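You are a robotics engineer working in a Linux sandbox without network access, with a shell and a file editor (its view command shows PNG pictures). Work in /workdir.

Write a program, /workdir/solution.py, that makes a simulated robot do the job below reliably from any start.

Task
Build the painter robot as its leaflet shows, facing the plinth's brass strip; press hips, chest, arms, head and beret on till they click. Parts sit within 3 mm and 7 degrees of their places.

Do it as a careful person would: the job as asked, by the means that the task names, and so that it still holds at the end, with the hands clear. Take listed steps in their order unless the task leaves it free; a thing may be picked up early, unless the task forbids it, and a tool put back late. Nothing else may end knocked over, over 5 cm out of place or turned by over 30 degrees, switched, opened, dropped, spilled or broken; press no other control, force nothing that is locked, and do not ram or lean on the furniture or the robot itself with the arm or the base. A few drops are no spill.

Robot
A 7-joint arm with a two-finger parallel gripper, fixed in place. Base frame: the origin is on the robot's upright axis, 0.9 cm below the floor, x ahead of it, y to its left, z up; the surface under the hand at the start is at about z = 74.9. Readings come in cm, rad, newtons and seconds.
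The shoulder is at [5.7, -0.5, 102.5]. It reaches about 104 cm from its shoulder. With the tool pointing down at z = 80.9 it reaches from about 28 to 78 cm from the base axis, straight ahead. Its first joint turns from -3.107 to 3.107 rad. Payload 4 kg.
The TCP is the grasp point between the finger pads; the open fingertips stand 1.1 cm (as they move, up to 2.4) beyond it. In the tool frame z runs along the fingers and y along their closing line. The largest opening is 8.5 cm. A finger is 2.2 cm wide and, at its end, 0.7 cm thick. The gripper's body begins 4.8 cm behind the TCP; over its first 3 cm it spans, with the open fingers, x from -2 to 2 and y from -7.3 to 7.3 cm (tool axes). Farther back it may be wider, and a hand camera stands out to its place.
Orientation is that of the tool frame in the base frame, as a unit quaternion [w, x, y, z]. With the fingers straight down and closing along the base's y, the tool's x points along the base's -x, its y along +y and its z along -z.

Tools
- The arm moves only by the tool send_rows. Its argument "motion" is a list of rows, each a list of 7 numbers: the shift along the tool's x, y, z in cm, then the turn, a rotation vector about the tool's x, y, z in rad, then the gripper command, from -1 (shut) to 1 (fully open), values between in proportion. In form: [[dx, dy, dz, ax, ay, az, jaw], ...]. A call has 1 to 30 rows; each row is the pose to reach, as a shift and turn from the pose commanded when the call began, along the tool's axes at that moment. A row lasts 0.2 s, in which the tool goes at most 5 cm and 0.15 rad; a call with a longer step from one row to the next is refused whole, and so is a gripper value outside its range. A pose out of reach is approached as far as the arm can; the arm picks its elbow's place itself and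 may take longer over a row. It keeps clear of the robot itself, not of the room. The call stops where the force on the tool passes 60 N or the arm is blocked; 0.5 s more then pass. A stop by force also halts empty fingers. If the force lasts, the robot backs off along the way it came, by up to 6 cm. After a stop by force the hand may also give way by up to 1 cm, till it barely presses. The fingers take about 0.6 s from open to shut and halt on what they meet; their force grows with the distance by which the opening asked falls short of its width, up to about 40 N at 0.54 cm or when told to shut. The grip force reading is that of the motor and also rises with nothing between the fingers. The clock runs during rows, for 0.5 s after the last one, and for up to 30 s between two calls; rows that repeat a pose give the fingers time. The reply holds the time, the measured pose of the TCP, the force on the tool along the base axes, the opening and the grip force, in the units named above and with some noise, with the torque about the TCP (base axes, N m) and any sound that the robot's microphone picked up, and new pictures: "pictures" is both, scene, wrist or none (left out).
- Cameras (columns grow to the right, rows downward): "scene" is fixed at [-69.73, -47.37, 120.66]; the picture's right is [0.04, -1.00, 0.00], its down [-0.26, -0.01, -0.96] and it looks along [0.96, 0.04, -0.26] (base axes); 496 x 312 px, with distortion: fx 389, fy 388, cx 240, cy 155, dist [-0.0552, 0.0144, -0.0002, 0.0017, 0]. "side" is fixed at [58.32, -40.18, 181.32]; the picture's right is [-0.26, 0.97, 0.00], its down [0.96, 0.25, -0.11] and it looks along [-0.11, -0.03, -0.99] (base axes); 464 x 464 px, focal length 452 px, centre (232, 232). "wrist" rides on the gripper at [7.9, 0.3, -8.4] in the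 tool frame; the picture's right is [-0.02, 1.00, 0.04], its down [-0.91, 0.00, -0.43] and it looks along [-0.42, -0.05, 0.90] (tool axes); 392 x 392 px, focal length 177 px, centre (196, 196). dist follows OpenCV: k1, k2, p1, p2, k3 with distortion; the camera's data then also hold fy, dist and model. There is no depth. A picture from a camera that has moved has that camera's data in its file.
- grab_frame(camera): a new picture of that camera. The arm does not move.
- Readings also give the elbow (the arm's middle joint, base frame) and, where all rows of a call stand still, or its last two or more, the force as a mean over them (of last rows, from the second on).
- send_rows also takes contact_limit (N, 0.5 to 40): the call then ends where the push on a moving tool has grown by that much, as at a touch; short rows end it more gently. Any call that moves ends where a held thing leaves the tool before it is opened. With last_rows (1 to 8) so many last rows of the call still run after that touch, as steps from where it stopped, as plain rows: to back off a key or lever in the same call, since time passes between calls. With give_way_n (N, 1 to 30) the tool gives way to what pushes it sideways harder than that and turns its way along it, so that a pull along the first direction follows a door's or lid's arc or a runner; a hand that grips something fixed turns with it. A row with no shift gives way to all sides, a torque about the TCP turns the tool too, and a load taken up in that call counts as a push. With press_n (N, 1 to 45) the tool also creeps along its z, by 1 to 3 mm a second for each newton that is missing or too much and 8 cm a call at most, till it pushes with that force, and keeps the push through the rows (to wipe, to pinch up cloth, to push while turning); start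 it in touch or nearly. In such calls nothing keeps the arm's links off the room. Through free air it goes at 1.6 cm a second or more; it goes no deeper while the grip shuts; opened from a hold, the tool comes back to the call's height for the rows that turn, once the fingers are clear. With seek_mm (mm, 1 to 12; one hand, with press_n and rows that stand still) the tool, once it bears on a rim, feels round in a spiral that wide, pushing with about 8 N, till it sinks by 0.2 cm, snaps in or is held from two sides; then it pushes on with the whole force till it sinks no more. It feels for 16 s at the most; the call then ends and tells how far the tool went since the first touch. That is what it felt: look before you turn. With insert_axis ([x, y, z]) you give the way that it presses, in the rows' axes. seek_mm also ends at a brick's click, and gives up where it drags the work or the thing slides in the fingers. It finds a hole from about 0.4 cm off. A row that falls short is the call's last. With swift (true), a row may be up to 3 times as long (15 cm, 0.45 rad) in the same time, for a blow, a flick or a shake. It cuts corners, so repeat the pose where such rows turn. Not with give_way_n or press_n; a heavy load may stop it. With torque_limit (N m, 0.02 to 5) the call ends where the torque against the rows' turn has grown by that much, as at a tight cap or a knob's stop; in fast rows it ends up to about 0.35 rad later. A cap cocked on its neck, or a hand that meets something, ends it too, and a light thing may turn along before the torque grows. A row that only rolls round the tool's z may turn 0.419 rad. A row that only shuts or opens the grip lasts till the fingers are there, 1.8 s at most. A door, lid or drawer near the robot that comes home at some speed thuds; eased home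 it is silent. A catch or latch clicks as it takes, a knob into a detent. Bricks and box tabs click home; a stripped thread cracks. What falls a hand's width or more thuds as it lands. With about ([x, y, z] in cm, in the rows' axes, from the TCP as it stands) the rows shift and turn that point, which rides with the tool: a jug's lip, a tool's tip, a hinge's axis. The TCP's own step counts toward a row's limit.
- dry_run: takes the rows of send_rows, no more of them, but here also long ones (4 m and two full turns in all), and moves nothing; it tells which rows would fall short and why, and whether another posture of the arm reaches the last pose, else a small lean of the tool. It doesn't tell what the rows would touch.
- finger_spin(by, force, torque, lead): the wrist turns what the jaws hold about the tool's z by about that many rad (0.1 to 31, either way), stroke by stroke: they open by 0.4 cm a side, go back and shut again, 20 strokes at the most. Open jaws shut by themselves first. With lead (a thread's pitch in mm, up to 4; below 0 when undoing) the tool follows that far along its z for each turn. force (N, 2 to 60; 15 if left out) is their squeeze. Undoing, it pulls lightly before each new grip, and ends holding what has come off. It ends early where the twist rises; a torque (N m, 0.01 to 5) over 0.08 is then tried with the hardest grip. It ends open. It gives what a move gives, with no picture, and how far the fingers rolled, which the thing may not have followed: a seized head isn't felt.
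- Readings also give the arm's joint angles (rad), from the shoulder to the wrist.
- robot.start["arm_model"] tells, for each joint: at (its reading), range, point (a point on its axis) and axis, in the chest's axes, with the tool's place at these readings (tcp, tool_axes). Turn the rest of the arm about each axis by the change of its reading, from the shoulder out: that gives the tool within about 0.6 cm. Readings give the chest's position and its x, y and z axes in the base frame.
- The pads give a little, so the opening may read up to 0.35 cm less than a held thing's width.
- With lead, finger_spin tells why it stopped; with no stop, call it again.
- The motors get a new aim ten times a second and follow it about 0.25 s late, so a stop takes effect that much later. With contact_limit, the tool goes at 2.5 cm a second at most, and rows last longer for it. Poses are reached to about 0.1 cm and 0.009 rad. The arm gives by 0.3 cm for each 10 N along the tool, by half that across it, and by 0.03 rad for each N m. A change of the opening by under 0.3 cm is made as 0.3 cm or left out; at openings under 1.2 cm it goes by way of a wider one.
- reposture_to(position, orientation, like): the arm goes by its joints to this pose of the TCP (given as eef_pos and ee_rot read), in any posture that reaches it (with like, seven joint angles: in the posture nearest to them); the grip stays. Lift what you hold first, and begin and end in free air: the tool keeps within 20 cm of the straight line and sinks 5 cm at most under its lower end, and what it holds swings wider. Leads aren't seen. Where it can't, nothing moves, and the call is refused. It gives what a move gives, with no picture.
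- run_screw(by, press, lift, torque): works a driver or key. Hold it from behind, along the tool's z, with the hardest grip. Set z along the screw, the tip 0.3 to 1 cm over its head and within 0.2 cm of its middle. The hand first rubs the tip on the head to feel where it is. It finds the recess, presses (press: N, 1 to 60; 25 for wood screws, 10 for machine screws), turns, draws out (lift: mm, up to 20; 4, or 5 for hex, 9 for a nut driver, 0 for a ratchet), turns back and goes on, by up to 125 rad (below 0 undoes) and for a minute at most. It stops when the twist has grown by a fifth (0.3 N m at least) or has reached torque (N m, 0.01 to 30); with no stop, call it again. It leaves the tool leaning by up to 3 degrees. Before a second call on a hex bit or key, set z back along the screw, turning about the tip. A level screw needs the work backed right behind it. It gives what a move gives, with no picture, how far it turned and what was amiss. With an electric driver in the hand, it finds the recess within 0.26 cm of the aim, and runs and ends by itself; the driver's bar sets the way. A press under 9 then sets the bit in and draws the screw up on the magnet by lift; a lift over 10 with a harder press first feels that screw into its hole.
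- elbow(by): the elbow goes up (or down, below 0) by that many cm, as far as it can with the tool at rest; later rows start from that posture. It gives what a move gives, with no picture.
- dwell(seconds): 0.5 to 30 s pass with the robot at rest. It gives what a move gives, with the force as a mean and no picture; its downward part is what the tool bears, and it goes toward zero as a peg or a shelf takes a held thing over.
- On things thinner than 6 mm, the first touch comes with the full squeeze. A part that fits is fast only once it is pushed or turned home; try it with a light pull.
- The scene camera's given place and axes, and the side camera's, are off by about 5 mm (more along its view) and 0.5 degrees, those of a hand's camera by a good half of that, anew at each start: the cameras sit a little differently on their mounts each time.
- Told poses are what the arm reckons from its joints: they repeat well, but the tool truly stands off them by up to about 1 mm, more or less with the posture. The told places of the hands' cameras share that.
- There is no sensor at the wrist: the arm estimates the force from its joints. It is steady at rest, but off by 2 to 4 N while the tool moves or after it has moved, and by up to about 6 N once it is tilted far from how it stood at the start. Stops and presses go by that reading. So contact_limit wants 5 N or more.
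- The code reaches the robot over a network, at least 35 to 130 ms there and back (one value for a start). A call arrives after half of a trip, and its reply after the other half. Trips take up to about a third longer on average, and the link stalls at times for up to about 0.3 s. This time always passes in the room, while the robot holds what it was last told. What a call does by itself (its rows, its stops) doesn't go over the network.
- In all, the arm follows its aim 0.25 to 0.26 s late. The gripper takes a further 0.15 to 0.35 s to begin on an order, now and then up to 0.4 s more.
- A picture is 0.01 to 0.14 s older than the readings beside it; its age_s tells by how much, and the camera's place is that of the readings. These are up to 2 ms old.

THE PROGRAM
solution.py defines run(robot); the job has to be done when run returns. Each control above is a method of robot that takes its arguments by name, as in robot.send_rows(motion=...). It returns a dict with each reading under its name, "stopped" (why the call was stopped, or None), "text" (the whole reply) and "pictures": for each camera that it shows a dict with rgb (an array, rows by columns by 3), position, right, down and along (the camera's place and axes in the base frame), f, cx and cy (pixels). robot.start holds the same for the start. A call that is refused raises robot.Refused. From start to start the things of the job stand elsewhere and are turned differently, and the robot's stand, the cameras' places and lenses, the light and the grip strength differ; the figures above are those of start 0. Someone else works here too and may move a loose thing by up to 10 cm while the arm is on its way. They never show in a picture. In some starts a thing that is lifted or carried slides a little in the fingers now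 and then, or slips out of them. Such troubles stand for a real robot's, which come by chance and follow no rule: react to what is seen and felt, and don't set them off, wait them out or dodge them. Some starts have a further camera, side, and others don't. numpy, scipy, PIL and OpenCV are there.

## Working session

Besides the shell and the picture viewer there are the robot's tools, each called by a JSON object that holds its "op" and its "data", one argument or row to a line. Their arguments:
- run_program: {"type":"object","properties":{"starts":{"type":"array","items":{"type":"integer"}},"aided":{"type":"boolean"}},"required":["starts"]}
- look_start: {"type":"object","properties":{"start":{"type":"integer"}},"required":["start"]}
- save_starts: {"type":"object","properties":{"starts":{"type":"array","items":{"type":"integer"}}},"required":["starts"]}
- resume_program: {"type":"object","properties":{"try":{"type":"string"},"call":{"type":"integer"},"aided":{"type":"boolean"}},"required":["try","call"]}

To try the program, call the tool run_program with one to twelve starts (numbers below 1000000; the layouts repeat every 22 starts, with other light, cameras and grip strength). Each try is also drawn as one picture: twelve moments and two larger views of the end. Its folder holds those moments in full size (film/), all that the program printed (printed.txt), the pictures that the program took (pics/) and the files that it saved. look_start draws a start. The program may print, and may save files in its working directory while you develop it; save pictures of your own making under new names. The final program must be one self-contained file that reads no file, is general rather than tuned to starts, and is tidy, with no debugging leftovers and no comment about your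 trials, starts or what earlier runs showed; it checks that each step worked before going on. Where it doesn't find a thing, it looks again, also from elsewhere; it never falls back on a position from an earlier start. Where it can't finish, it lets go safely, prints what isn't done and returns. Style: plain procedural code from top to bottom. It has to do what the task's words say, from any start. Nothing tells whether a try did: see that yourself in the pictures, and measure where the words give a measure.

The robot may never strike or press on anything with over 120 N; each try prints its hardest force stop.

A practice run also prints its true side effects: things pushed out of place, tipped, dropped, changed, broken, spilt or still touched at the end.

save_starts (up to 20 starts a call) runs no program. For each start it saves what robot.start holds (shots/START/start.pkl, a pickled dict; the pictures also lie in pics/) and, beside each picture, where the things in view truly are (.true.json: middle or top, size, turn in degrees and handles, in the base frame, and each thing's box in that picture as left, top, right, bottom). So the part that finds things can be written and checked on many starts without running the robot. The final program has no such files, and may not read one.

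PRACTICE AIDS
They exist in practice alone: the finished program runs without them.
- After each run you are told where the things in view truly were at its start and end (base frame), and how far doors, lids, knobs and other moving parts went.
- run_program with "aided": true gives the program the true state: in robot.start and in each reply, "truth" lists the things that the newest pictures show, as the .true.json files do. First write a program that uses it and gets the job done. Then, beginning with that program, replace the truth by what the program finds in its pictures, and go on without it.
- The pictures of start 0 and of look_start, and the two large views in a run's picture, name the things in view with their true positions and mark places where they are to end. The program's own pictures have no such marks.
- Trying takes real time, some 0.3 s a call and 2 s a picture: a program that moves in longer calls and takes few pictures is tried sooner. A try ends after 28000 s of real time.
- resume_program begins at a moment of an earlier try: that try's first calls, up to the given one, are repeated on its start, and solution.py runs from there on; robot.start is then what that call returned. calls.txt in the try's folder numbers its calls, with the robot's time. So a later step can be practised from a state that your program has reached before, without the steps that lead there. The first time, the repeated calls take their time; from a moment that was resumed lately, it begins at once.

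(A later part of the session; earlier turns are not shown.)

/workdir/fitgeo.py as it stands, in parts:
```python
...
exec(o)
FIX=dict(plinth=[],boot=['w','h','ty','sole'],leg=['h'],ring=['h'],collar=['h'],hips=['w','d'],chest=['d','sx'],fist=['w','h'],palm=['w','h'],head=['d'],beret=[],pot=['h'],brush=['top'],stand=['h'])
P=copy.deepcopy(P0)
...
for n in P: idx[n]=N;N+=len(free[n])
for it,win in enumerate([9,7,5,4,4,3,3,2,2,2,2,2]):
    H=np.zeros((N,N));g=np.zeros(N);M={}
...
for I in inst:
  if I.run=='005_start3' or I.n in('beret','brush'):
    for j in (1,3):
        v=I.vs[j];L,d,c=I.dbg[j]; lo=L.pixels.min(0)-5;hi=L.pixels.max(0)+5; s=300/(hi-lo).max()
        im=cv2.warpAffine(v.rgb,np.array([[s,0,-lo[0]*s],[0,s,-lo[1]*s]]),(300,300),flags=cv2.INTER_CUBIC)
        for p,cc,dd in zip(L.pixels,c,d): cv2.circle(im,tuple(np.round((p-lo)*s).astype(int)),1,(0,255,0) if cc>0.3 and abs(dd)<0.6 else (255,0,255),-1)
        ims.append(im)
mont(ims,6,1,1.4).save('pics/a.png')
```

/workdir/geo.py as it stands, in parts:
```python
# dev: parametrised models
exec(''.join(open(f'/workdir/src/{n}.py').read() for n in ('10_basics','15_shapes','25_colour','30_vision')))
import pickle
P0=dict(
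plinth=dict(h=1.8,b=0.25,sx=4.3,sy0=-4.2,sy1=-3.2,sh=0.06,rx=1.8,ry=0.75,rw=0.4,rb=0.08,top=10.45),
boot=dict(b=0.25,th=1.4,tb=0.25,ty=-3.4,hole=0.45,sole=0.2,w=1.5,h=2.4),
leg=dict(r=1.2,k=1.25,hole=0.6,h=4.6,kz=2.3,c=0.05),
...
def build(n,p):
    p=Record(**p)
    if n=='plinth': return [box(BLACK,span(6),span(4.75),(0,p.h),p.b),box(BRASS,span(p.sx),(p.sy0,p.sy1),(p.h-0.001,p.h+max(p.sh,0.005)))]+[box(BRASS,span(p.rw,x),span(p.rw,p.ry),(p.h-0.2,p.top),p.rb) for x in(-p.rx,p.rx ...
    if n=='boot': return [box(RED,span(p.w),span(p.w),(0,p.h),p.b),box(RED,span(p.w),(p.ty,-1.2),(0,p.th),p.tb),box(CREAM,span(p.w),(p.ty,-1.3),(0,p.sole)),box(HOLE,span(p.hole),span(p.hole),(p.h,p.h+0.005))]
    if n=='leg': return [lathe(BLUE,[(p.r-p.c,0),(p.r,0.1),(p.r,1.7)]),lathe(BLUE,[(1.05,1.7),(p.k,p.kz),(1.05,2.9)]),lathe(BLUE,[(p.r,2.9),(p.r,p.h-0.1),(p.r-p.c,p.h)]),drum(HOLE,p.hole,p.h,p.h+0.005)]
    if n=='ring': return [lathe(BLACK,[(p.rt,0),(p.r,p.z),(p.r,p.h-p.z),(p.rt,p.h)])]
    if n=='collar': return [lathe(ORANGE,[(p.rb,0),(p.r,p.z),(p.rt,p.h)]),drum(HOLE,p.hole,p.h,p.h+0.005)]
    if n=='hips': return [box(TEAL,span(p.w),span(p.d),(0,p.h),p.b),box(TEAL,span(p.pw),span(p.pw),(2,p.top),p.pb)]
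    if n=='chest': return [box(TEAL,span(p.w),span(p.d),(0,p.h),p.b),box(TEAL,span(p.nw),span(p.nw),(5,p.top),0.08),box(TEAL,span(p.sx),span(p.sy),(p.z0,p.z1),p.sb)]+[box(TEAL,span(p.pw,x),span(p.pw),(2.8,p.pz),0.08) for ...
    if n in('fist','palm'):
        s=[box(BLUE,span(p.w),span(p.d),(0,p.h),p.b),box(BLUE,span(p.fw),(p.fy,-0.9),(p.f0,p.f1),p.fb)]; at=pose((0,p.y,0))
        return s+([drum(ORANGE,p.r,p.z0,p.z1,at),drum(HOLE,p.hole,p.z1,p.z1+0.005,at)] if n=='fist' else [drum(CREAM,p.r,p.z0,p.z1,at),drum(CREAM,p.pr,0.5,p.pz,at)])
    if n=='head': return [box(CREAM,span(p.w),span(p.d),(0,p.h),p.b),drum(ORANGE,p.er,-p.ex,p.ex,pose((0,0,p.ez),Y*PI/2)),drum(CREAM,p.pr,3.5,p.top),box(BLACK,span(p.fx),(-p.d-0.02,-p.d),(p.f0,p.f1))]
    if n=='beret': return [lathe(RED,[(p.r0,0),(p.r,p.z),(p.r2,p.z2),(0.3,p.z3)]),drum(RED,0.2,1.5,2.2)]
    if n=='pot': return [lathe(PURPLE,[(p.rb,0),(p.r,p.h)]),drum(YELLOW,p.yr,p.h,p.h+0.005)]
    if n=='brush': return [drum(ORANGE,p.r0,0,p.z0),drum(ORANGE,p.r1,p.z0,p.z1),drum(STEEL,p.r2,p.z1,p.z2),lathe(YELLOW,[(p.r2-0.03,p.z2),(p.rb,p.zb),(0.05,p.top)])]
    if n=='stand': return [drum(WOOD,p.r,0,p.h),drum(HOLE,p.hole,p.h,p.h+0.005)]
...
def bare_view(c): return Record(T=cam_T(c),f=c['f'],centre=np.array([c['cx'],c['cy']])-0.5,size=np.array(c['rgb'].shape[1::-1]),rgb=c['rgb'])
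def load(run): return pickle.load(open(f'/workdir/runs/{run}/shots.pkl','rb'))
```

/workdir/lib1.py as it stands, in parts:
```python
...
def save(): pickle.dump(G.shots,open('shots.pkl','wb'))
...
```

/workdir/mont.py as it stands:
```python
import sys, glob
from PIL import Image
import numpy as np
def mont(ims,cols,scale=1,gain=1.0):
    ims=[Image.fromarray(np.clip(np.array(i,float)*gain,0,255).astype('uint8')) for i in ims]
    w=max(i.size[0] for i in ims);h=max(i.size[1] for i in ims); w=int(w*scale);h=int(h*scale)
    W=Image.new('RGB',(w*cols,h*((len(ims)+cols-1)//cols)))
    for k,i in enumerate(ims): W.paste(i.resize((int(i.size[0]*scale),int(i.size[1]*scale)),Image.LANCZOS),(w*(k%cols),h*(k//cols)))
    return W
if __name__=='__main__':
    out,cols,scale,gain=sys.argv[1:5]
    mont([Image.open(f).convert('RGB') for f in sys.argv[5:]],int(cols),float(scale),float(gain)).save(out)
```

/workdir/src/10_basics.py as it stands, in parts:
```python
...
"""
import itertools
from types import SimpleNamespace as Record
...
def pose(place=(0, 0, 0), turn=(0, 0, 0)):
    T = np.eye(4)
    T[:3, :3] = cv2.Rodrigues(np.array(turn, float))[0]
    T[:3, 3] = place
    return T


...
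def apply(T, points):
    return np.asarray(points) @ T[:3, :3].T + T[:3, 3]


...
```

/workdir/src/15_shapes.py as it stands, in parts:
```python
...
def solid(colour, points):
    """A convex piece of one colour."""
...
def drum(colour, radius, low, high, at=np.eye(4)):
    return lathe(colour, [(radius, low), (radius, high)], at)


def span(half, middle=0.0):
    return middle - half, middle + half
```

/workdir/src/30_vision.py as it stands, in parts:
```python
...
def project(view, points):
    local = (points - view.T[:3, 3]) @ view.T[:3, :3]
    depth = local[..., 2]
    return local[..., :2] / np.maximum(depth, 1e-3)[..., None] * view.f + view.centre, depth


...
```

View /workdir/pics/a.png

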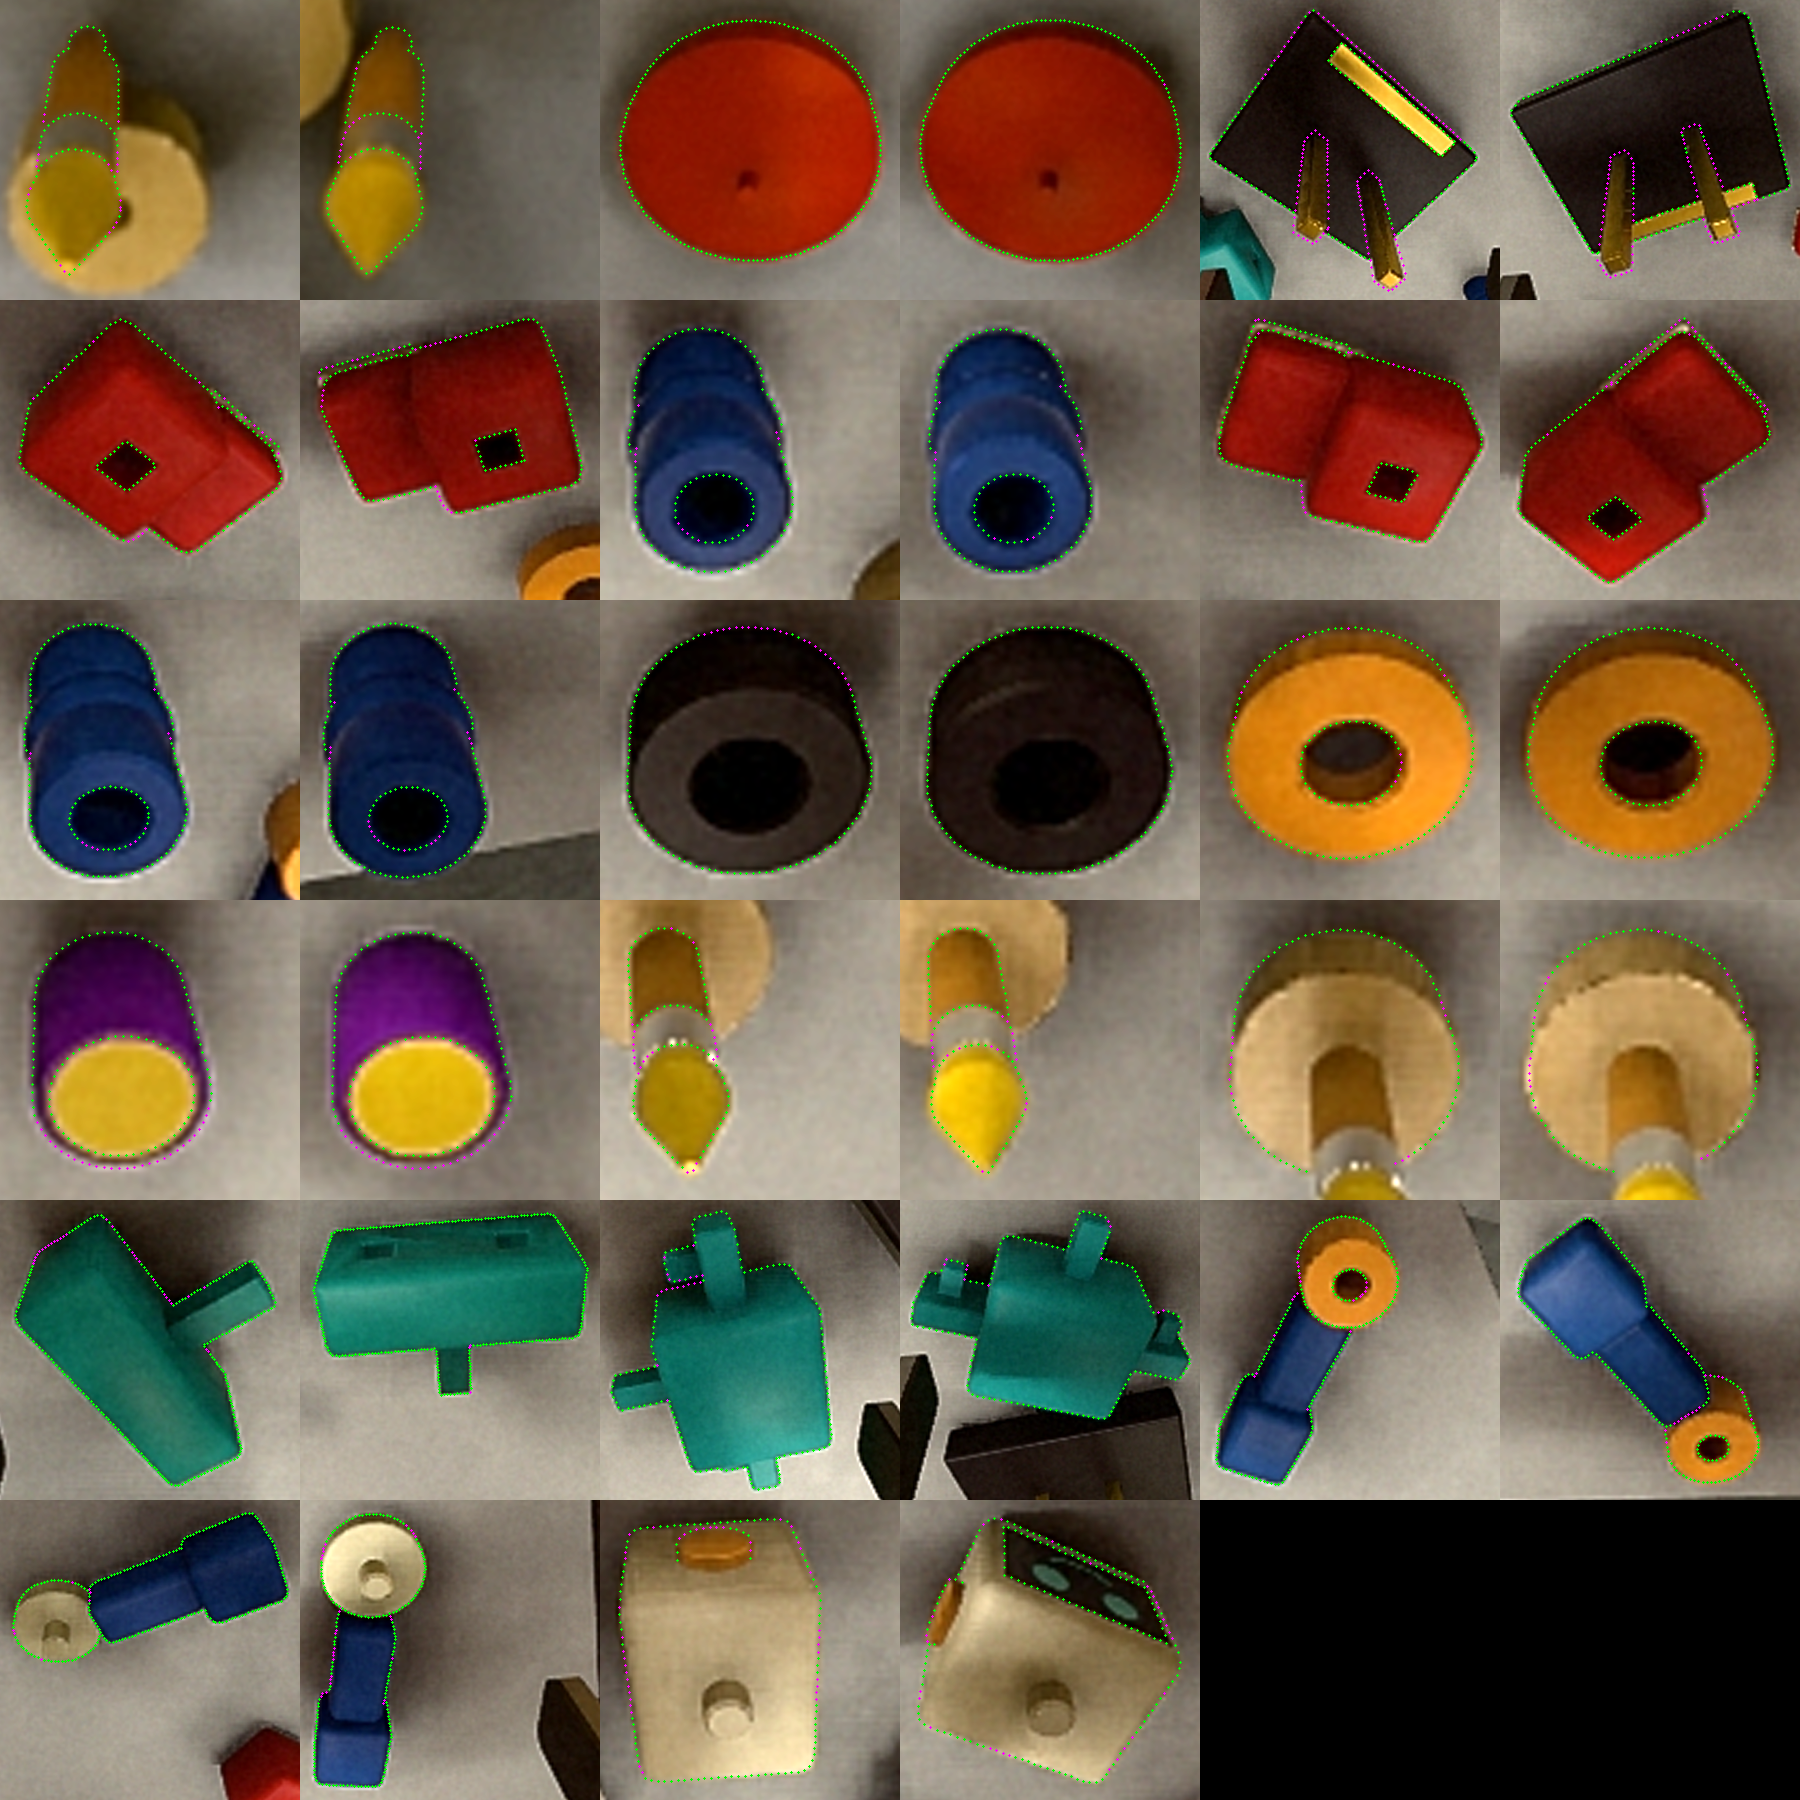

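```bash
cd /workdir; python3 - <<'E'
import re
s=open('geo.py').read()
s=s.replace("plinth=dict(h=1.8,b=0.25,sx=4.3,sy0=-4.2,sy1=-3.2,sh=0.06,rx=1.8,ry=0.75,rw=0.4,rb=0.08,top=10.45)","plinth=dict(h=2.0,b=0.3,sx=4.0,sy0=-4.35,sy1=-3.35,sh=0.06,rx=1.9,ry=0.45,rw=0.38,rb=0.08,top=10.45)")
s=s.replace("box(RED,span(p.w),span(p.w),(0,p.h),p.b)","box(RED,span(p.w),(p.y0,p.y1),(0,p.h),p.b)").replace("boot=dict(b=0.25,th=1.4,tb=0.25,ty=-3.4,hole=0.45","boot=dict(y0=-1.5,y1=1.5,b=0.3,th=1.4,tb=0.4,ty=-3.4,hole=0.42")
open('geo.py','w').write(s)
s=open('fitgeo.py').read()
s=s.replace("boot=['w','h','ty','sole']","boot=['w','h','sole']").replace("if I.run=='005_start3' or I.n in('beret','brush'):","if I.n=='plinth':").replace("for j in (1,3):","for j in (1,3)[:1+(I.run>'007_start30')]:").replace("300/","500/").replace("(300,300)","(500,500)").replace("mont(ims,6,1,1.4)","mont(ims,3,1,1.8)").replace("[9,7,5,4,4,3,3,2,2,2,2,2]","[12,9,7,7,6,5,4,4,3,3,2,2,2,2,2]")
open('fitgeo.py','w').write(s)
E
python3 fitgeo.py | head -10
```

```text
['plinth 0.20', 'boot 0.20', 'boot 0.22', 'leg 0.24', 'ring 0.11', 'collar 0.19', 'pot 0.16', 'brush 0.21', 'hips 0.19', 'chest 0.19', 'fist 0.22', 'palm 0.19', 'head 0.26', 'beret 0.17', 'plinth 0.20', 'boot 0.17', 'leg 0.16', 'boot 0.19', 'leg 0.18', 'ring 0.11', 'collar 0.13', 'pot 0.13', 'brush 0.18', 'stand 0.22', 'hips 0.19', 'chest 0.17', 'fist 0.17', 'palm 0.17', 'head 0.21', 'plinth 0.14', 'plinth 0.16', 'plinth 0.18', 'plinth 0.16', 'plinth 0.20']
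005_start2 [-0.0492  0.0243  0.1297 -0.0051  0.0024  0.0007] [74.91, 74.65, 74.63, 74.58, 74.64, 74.56, 74.65, 74.7, 74.64, 74.64, 74.64, 74.65, 74.59, 74.78]
005_start3 [ 0.0901 -0.3636 -0.159  -0.0041 -0.0007  0.0032] [74.59, 74.34, 74.31, 74.36, 74.31, 74.34, 74.27, 74.35, 74.81, 74.31, 74.35, 74.34, 74.34, 74.34, 74.28]
007_start22 [ 0.1599 -0.0085 -0.1687  0.0029 -0.0014 -0.0017] [74.59]
007_start27 [-0.1585 -0.1587 -1.0364  0.0041  0.0041  0.0014] [73.75]
007_start30 [ 0.0083  0.1527 -0.0658  0.0028 -0.0044 -0.0003] [73.86]
007_start33 [ 0.3854 -0.1731  0.0966  0.004  -0.0085  0.0048] [74.87]
007_start43 [ 1.655e-01  6.950e-02 -4.924e-01 -2.200e-03 -3.000e-04  2.700e-03] [75.08]
plinth h=1.943 b=0.312 sx=4.033 sy0=-4.539 sy1=-3.476 sh=0.117 rx=1.909 ry=0.263 rw=0.397 rb=0.007 top=10.087
boot y0=-1.397 y1=1.491 b=0.298 th=1.445 tb=0.397 ty=-3.400 hole=0.400 sole=0.200 w=1.500 h=2.400
```

View /workdir/pics/a.png

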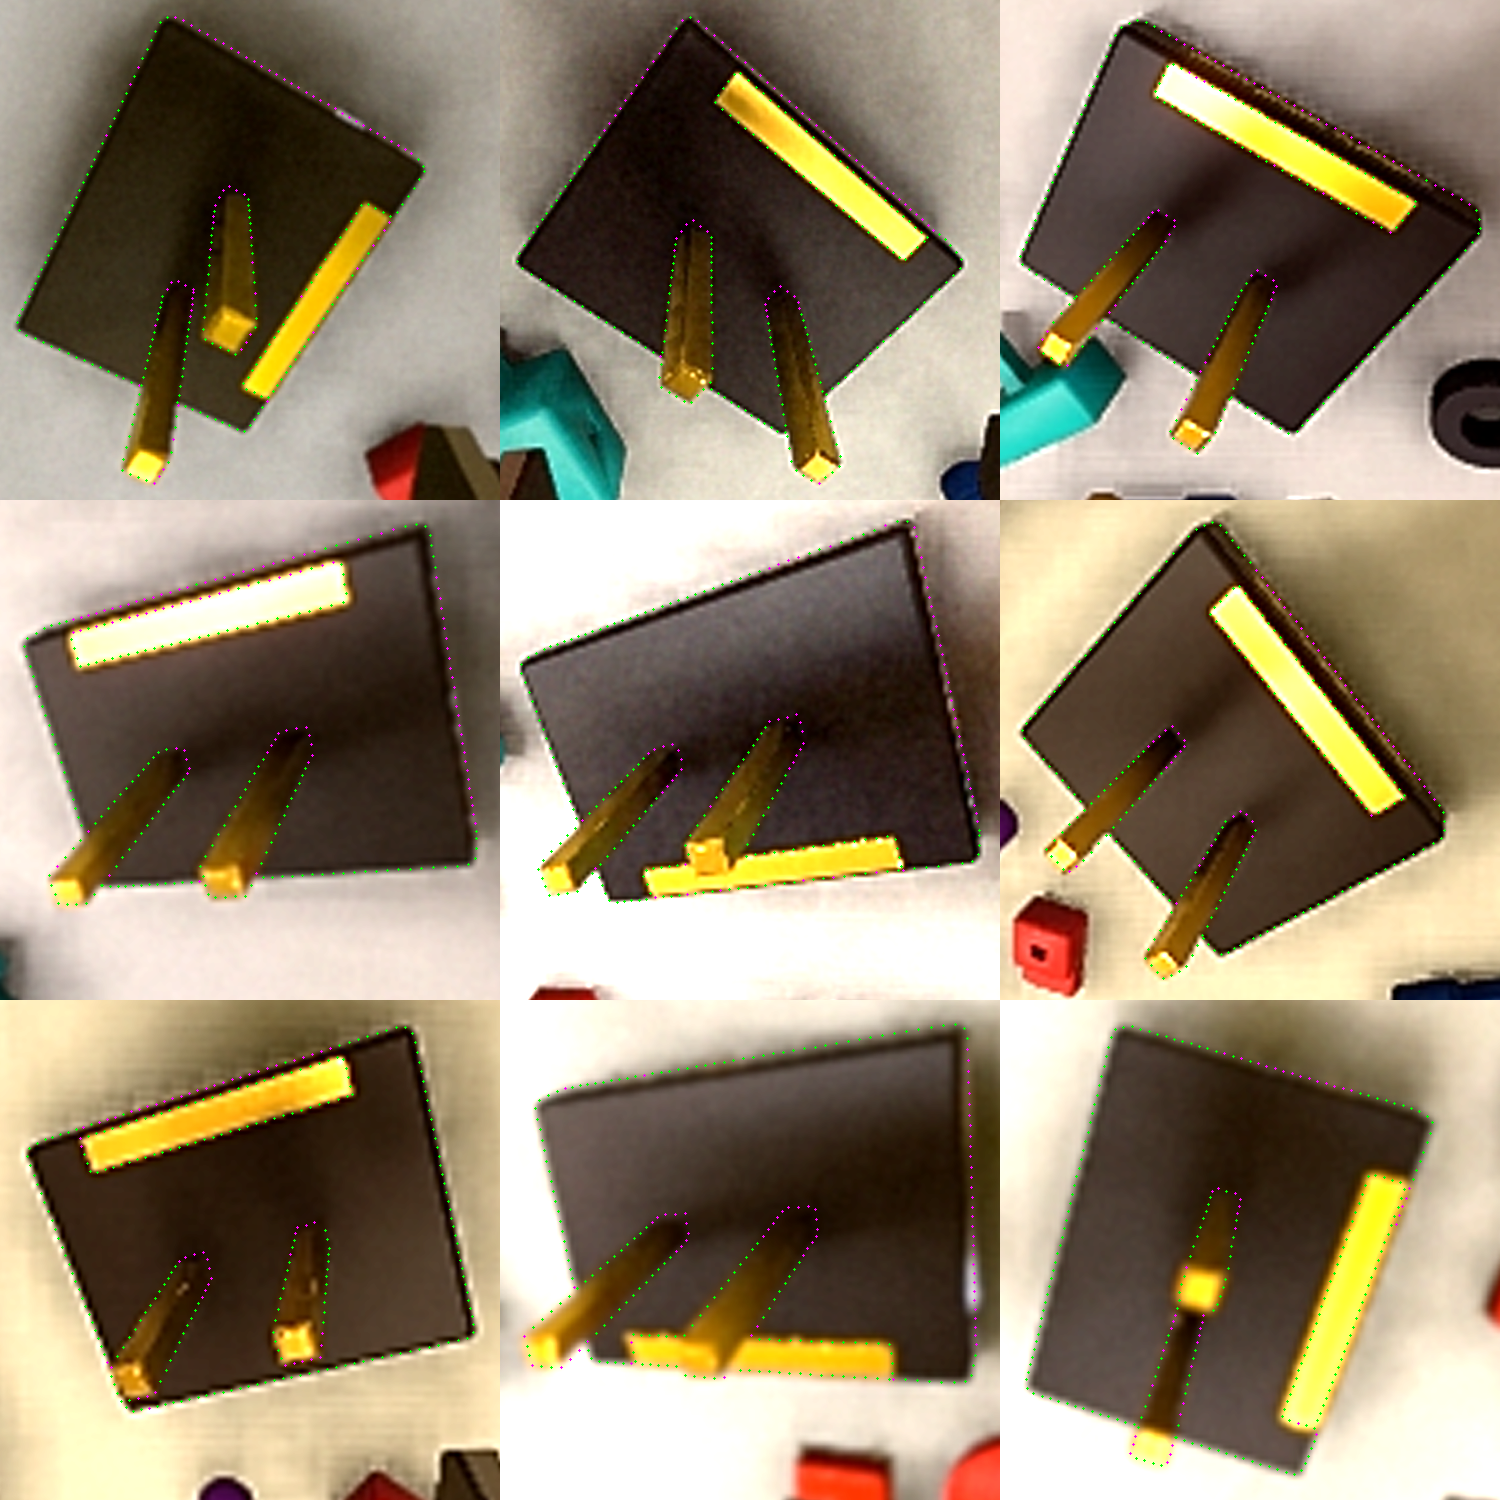

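```bash
cd /workdir; cat > src/20_hand.py <<'E'

# ---------------------------------------------------------------- the hand


def tip_of(gap):
    """How far the fingertips stand beyond the TCP at an opening."""
    return np.sqrt(5.7 ** 2 - (gap / 2 - 0.6) ** 2) - 3.3


@functools.lru_cache(maxsize=None)
def hand_solids(gap):
    half, tip = gap / 2, tip_of(gap)
    solids = [box(HAND, span(1.6), span(4.2), (-8.5, -5.2)), drum(HAND, 3.8, -14, -8.0)]
    for side in (-1, 1):
        link = [(half + 0.3, tip - 4.7), (half + 1.6, tip - 4.7), (half + 3.1, tip - 5.6),
                (6.6, -7.2), (6.6, -9.0), (0.7, -8.3)]
        solids += [box(HAND, span(1.1), span(0.35, side * (half + 0.35)), (tip - 3.75, tip)),
                   box(HAND, span(0.8), span(0.3, side * (half + 1.0)), (tip - 3.75, tip - 0.3)),
                   box(HAND, span(1.35), span(0.75, side * (half + 0.85)), (tip - 5.0, tip - 3.8)),
                   solid(HAND, [(x, side * y, z) for x in (-1.95, 1.95) for y, z in link])]
    return solids

E
sed -i 's/^import itertools/import functools\nimport itertools/' src/10_basics.py
sed -i "s/'15_shapes','25_colour'/'15_shapes','20_hand','25_colour'/" geo.py
cat >> geo.py <<'E'
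def tool_T(r):
    q=r['ee_rot']; T=np.eye(4); T[:3,:3]=Rotation.from_quat([q[1],q[2],q[3],q[0]]).as_matrix(); T[:3,3]=r['eef_pos']; return T
def draw(v,bodies,s=2,gamma=0.6):
    im=cv2.resize((255*(v.rgb/255.)**gamma).astype('uint8'),None,fx=s,fy=s,interpolation=cv2.INTER_CUBIC)
    for sol,T in bodies:
        for p in sol:
            px,d=project(v,apply(T,p.points))
            if d.min()<0.5: continue
            h=cv2.convexHull(((px+0.5)*s-0.5).astype(np.float32))
            cv2.polylines(im,[np.round(h*8).astype(np.int32)],True,(0,255,0),1,cv2.LINE_AA,3)
    return im
E
cat > t.py <<'E'
from geo import *
from mont import mont
S=load('007_start30'); ims=[]
for c in S[-4:-1]:
    v=bare_view(c); v.T=v.T@pose([0.0083,0.1527,-0.0658],[0.0028,-0.0044,-0.0003]); print(c['read']['finger_gap'])
    ims.append(draw(v,[(hand_solids(c['read']['finger_gap']),tool_T(c['read']))],3,0.45)[550:,200:1000])
S=load('006_start13')
for c in S:
    if c['cam']=='scene' and c['tag'][0]<0 and c['tag'][2:] in((0,1),(1,1),(1,-0.3)):
        v=bare_view(c); ims.append(draw(v,[(hand_solids(c['read']['finger_gap'])+[box(HAND,(6.6,10.4),span(1.5),(-12,-7.8)),box(HAND,(-6,-3.3),span(1.8),(-11,-7)),box(HAND,(3,8.6),span(4.6),(-17,-14)),drum(HAND,3.8,-31,-14)],tool_T(c['read']))],2.3,0.45)[:,200:1000])
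mont(ims,3,0.8,1).save('pics/a.png')
E
python3 t.py
```

```text
8.52
5.52
3.0
```

View /workdir/pics/a.png

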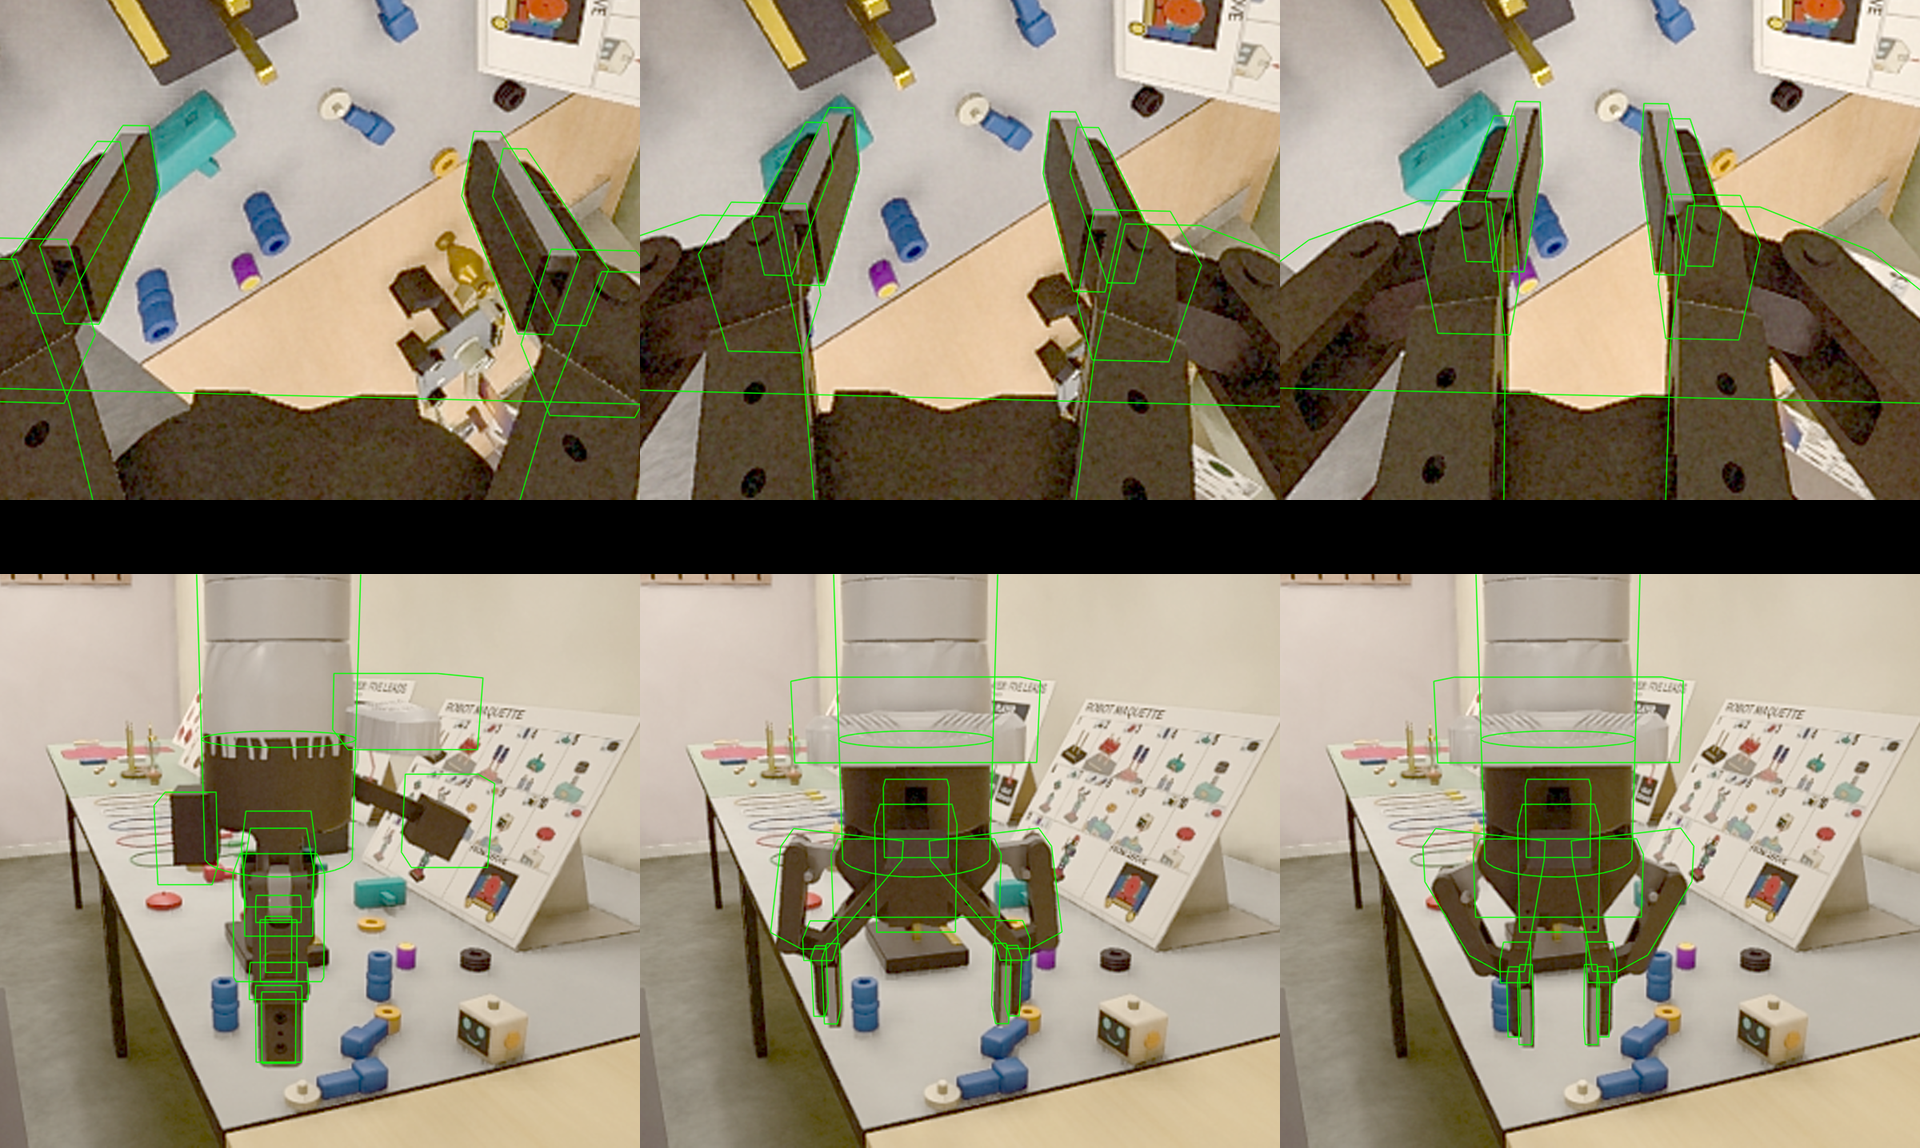

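```bash
cd /workdir && ls -la . src runs
```

```text
.:
total 88
drwxr-xr-x  8 agent agent 4096 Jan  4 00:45 .
drwxr-xr-x 22 root  root  4096 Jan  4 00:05 ..
drwxr-xr-x  2 agent agent 4096 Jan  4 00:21 __pycache__
-rw-r--r--  1 agent agent 1569 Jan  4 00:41 col.py
-rw-r--r--  1 agent agent 4409 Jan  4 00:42 fitgeo.py
-rw-r--r--  1 agent agent 4937 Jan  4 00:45 geo.py
-rw-r--r--  1 agent agent  576 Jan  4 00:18 lay.py
-rw-r--r--  1 agent agent 1049 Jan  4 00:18 lay2.py
-rw-r--r--  1 agent agent 1050 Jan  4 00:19 lib0.py
-rw-r--r--  1 agent agent 2396 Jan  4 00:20 lib1.py
-rw-r--r--  1 agent agent  661 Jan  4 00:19 mont.py
drwxr-xr-x  2 agent agent 4096 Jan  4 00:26 pics
drwxr-xr-x 17 agent agent 4096 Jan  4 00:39 runs
drwxr-xr-x 24 agent agent 4096 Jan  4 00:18 shots
-rw-r--r--  1 agent agent 1339 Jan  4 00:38 solution.py
drwxr-xr-x  2 agent agent 4096 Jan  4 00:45 src
drwxr-xr-x  3 agent agent 4096 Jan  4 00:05 start0
-rw-r--r--  1 agent agent  734 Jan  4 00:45 t.py
-rw-r--r--  1 agent agent  736 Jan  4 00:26 v1.py

runs:
total 68
drwxr-xr-x 17 agent agent 4096 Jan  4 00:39 .
drwxr-xr-x  8 agent agent 4096 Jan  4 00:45 ..
drwxr-xr-x  3 agent agent 4096 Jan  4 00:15 002_start1
drwxr-xr-x  4 agent agent 4096 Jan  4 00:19 004_start8
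drwxr-xr-x  4 agent agent 4096 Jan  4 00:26 005_start2
drwxr-xr-x  4 agent agent 4096 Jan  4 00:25 005_start3
drwxr-xr-x  4 agent agent 4096 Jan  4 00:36 006_start13
drwxr-xr-x  4 agent agent 4096 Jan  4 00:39 007_start22
drwxr-xr-x  4 agent agent 4096 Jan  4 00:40 007_start24
drwxr-xr-x  4 agent agent 4096 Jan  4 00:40 007_start27
drwxr-xr-x  4 agent agent 4096 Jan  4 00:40 007_start29
drwxr-xr-x  4 agent agent 4096 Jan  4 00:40 007_start30
drwxr-xr-x  4 agent agent 4096 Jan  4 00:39 007_start32
drwxr-xr-x  4 agent agent 4096 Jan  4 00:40 007_start33
drwxr-xr-x  4 agent agent 4096 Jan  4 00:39 007_start37
drwxr-xr-x  4 agent agent 4096 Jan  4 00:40 007_start42
drwxr-xr-x  4 agent agent 4096 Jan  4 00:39 007_start43

src:
total 32
drwxr-xr-x 2 agent agent 4096 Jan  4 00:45 .
drwxr-xr-x 8 agent agent 4096 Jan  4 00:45 ..
-rw-r--r-- 1 agent agent 1646 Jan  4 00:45 10_basics.py
-rw-r--r-- 1 agent agent 1491 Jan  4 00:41 15_shapes.py
-rw-r--r-- 1 agent agent  982 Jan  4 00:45 20_hand.py
-rw-r--r-- 1 agent agent 1499 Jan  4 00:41 25_colour.py
-rw-r--r-- 1 agent agent 5701 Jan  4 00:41 30_vision.py
```

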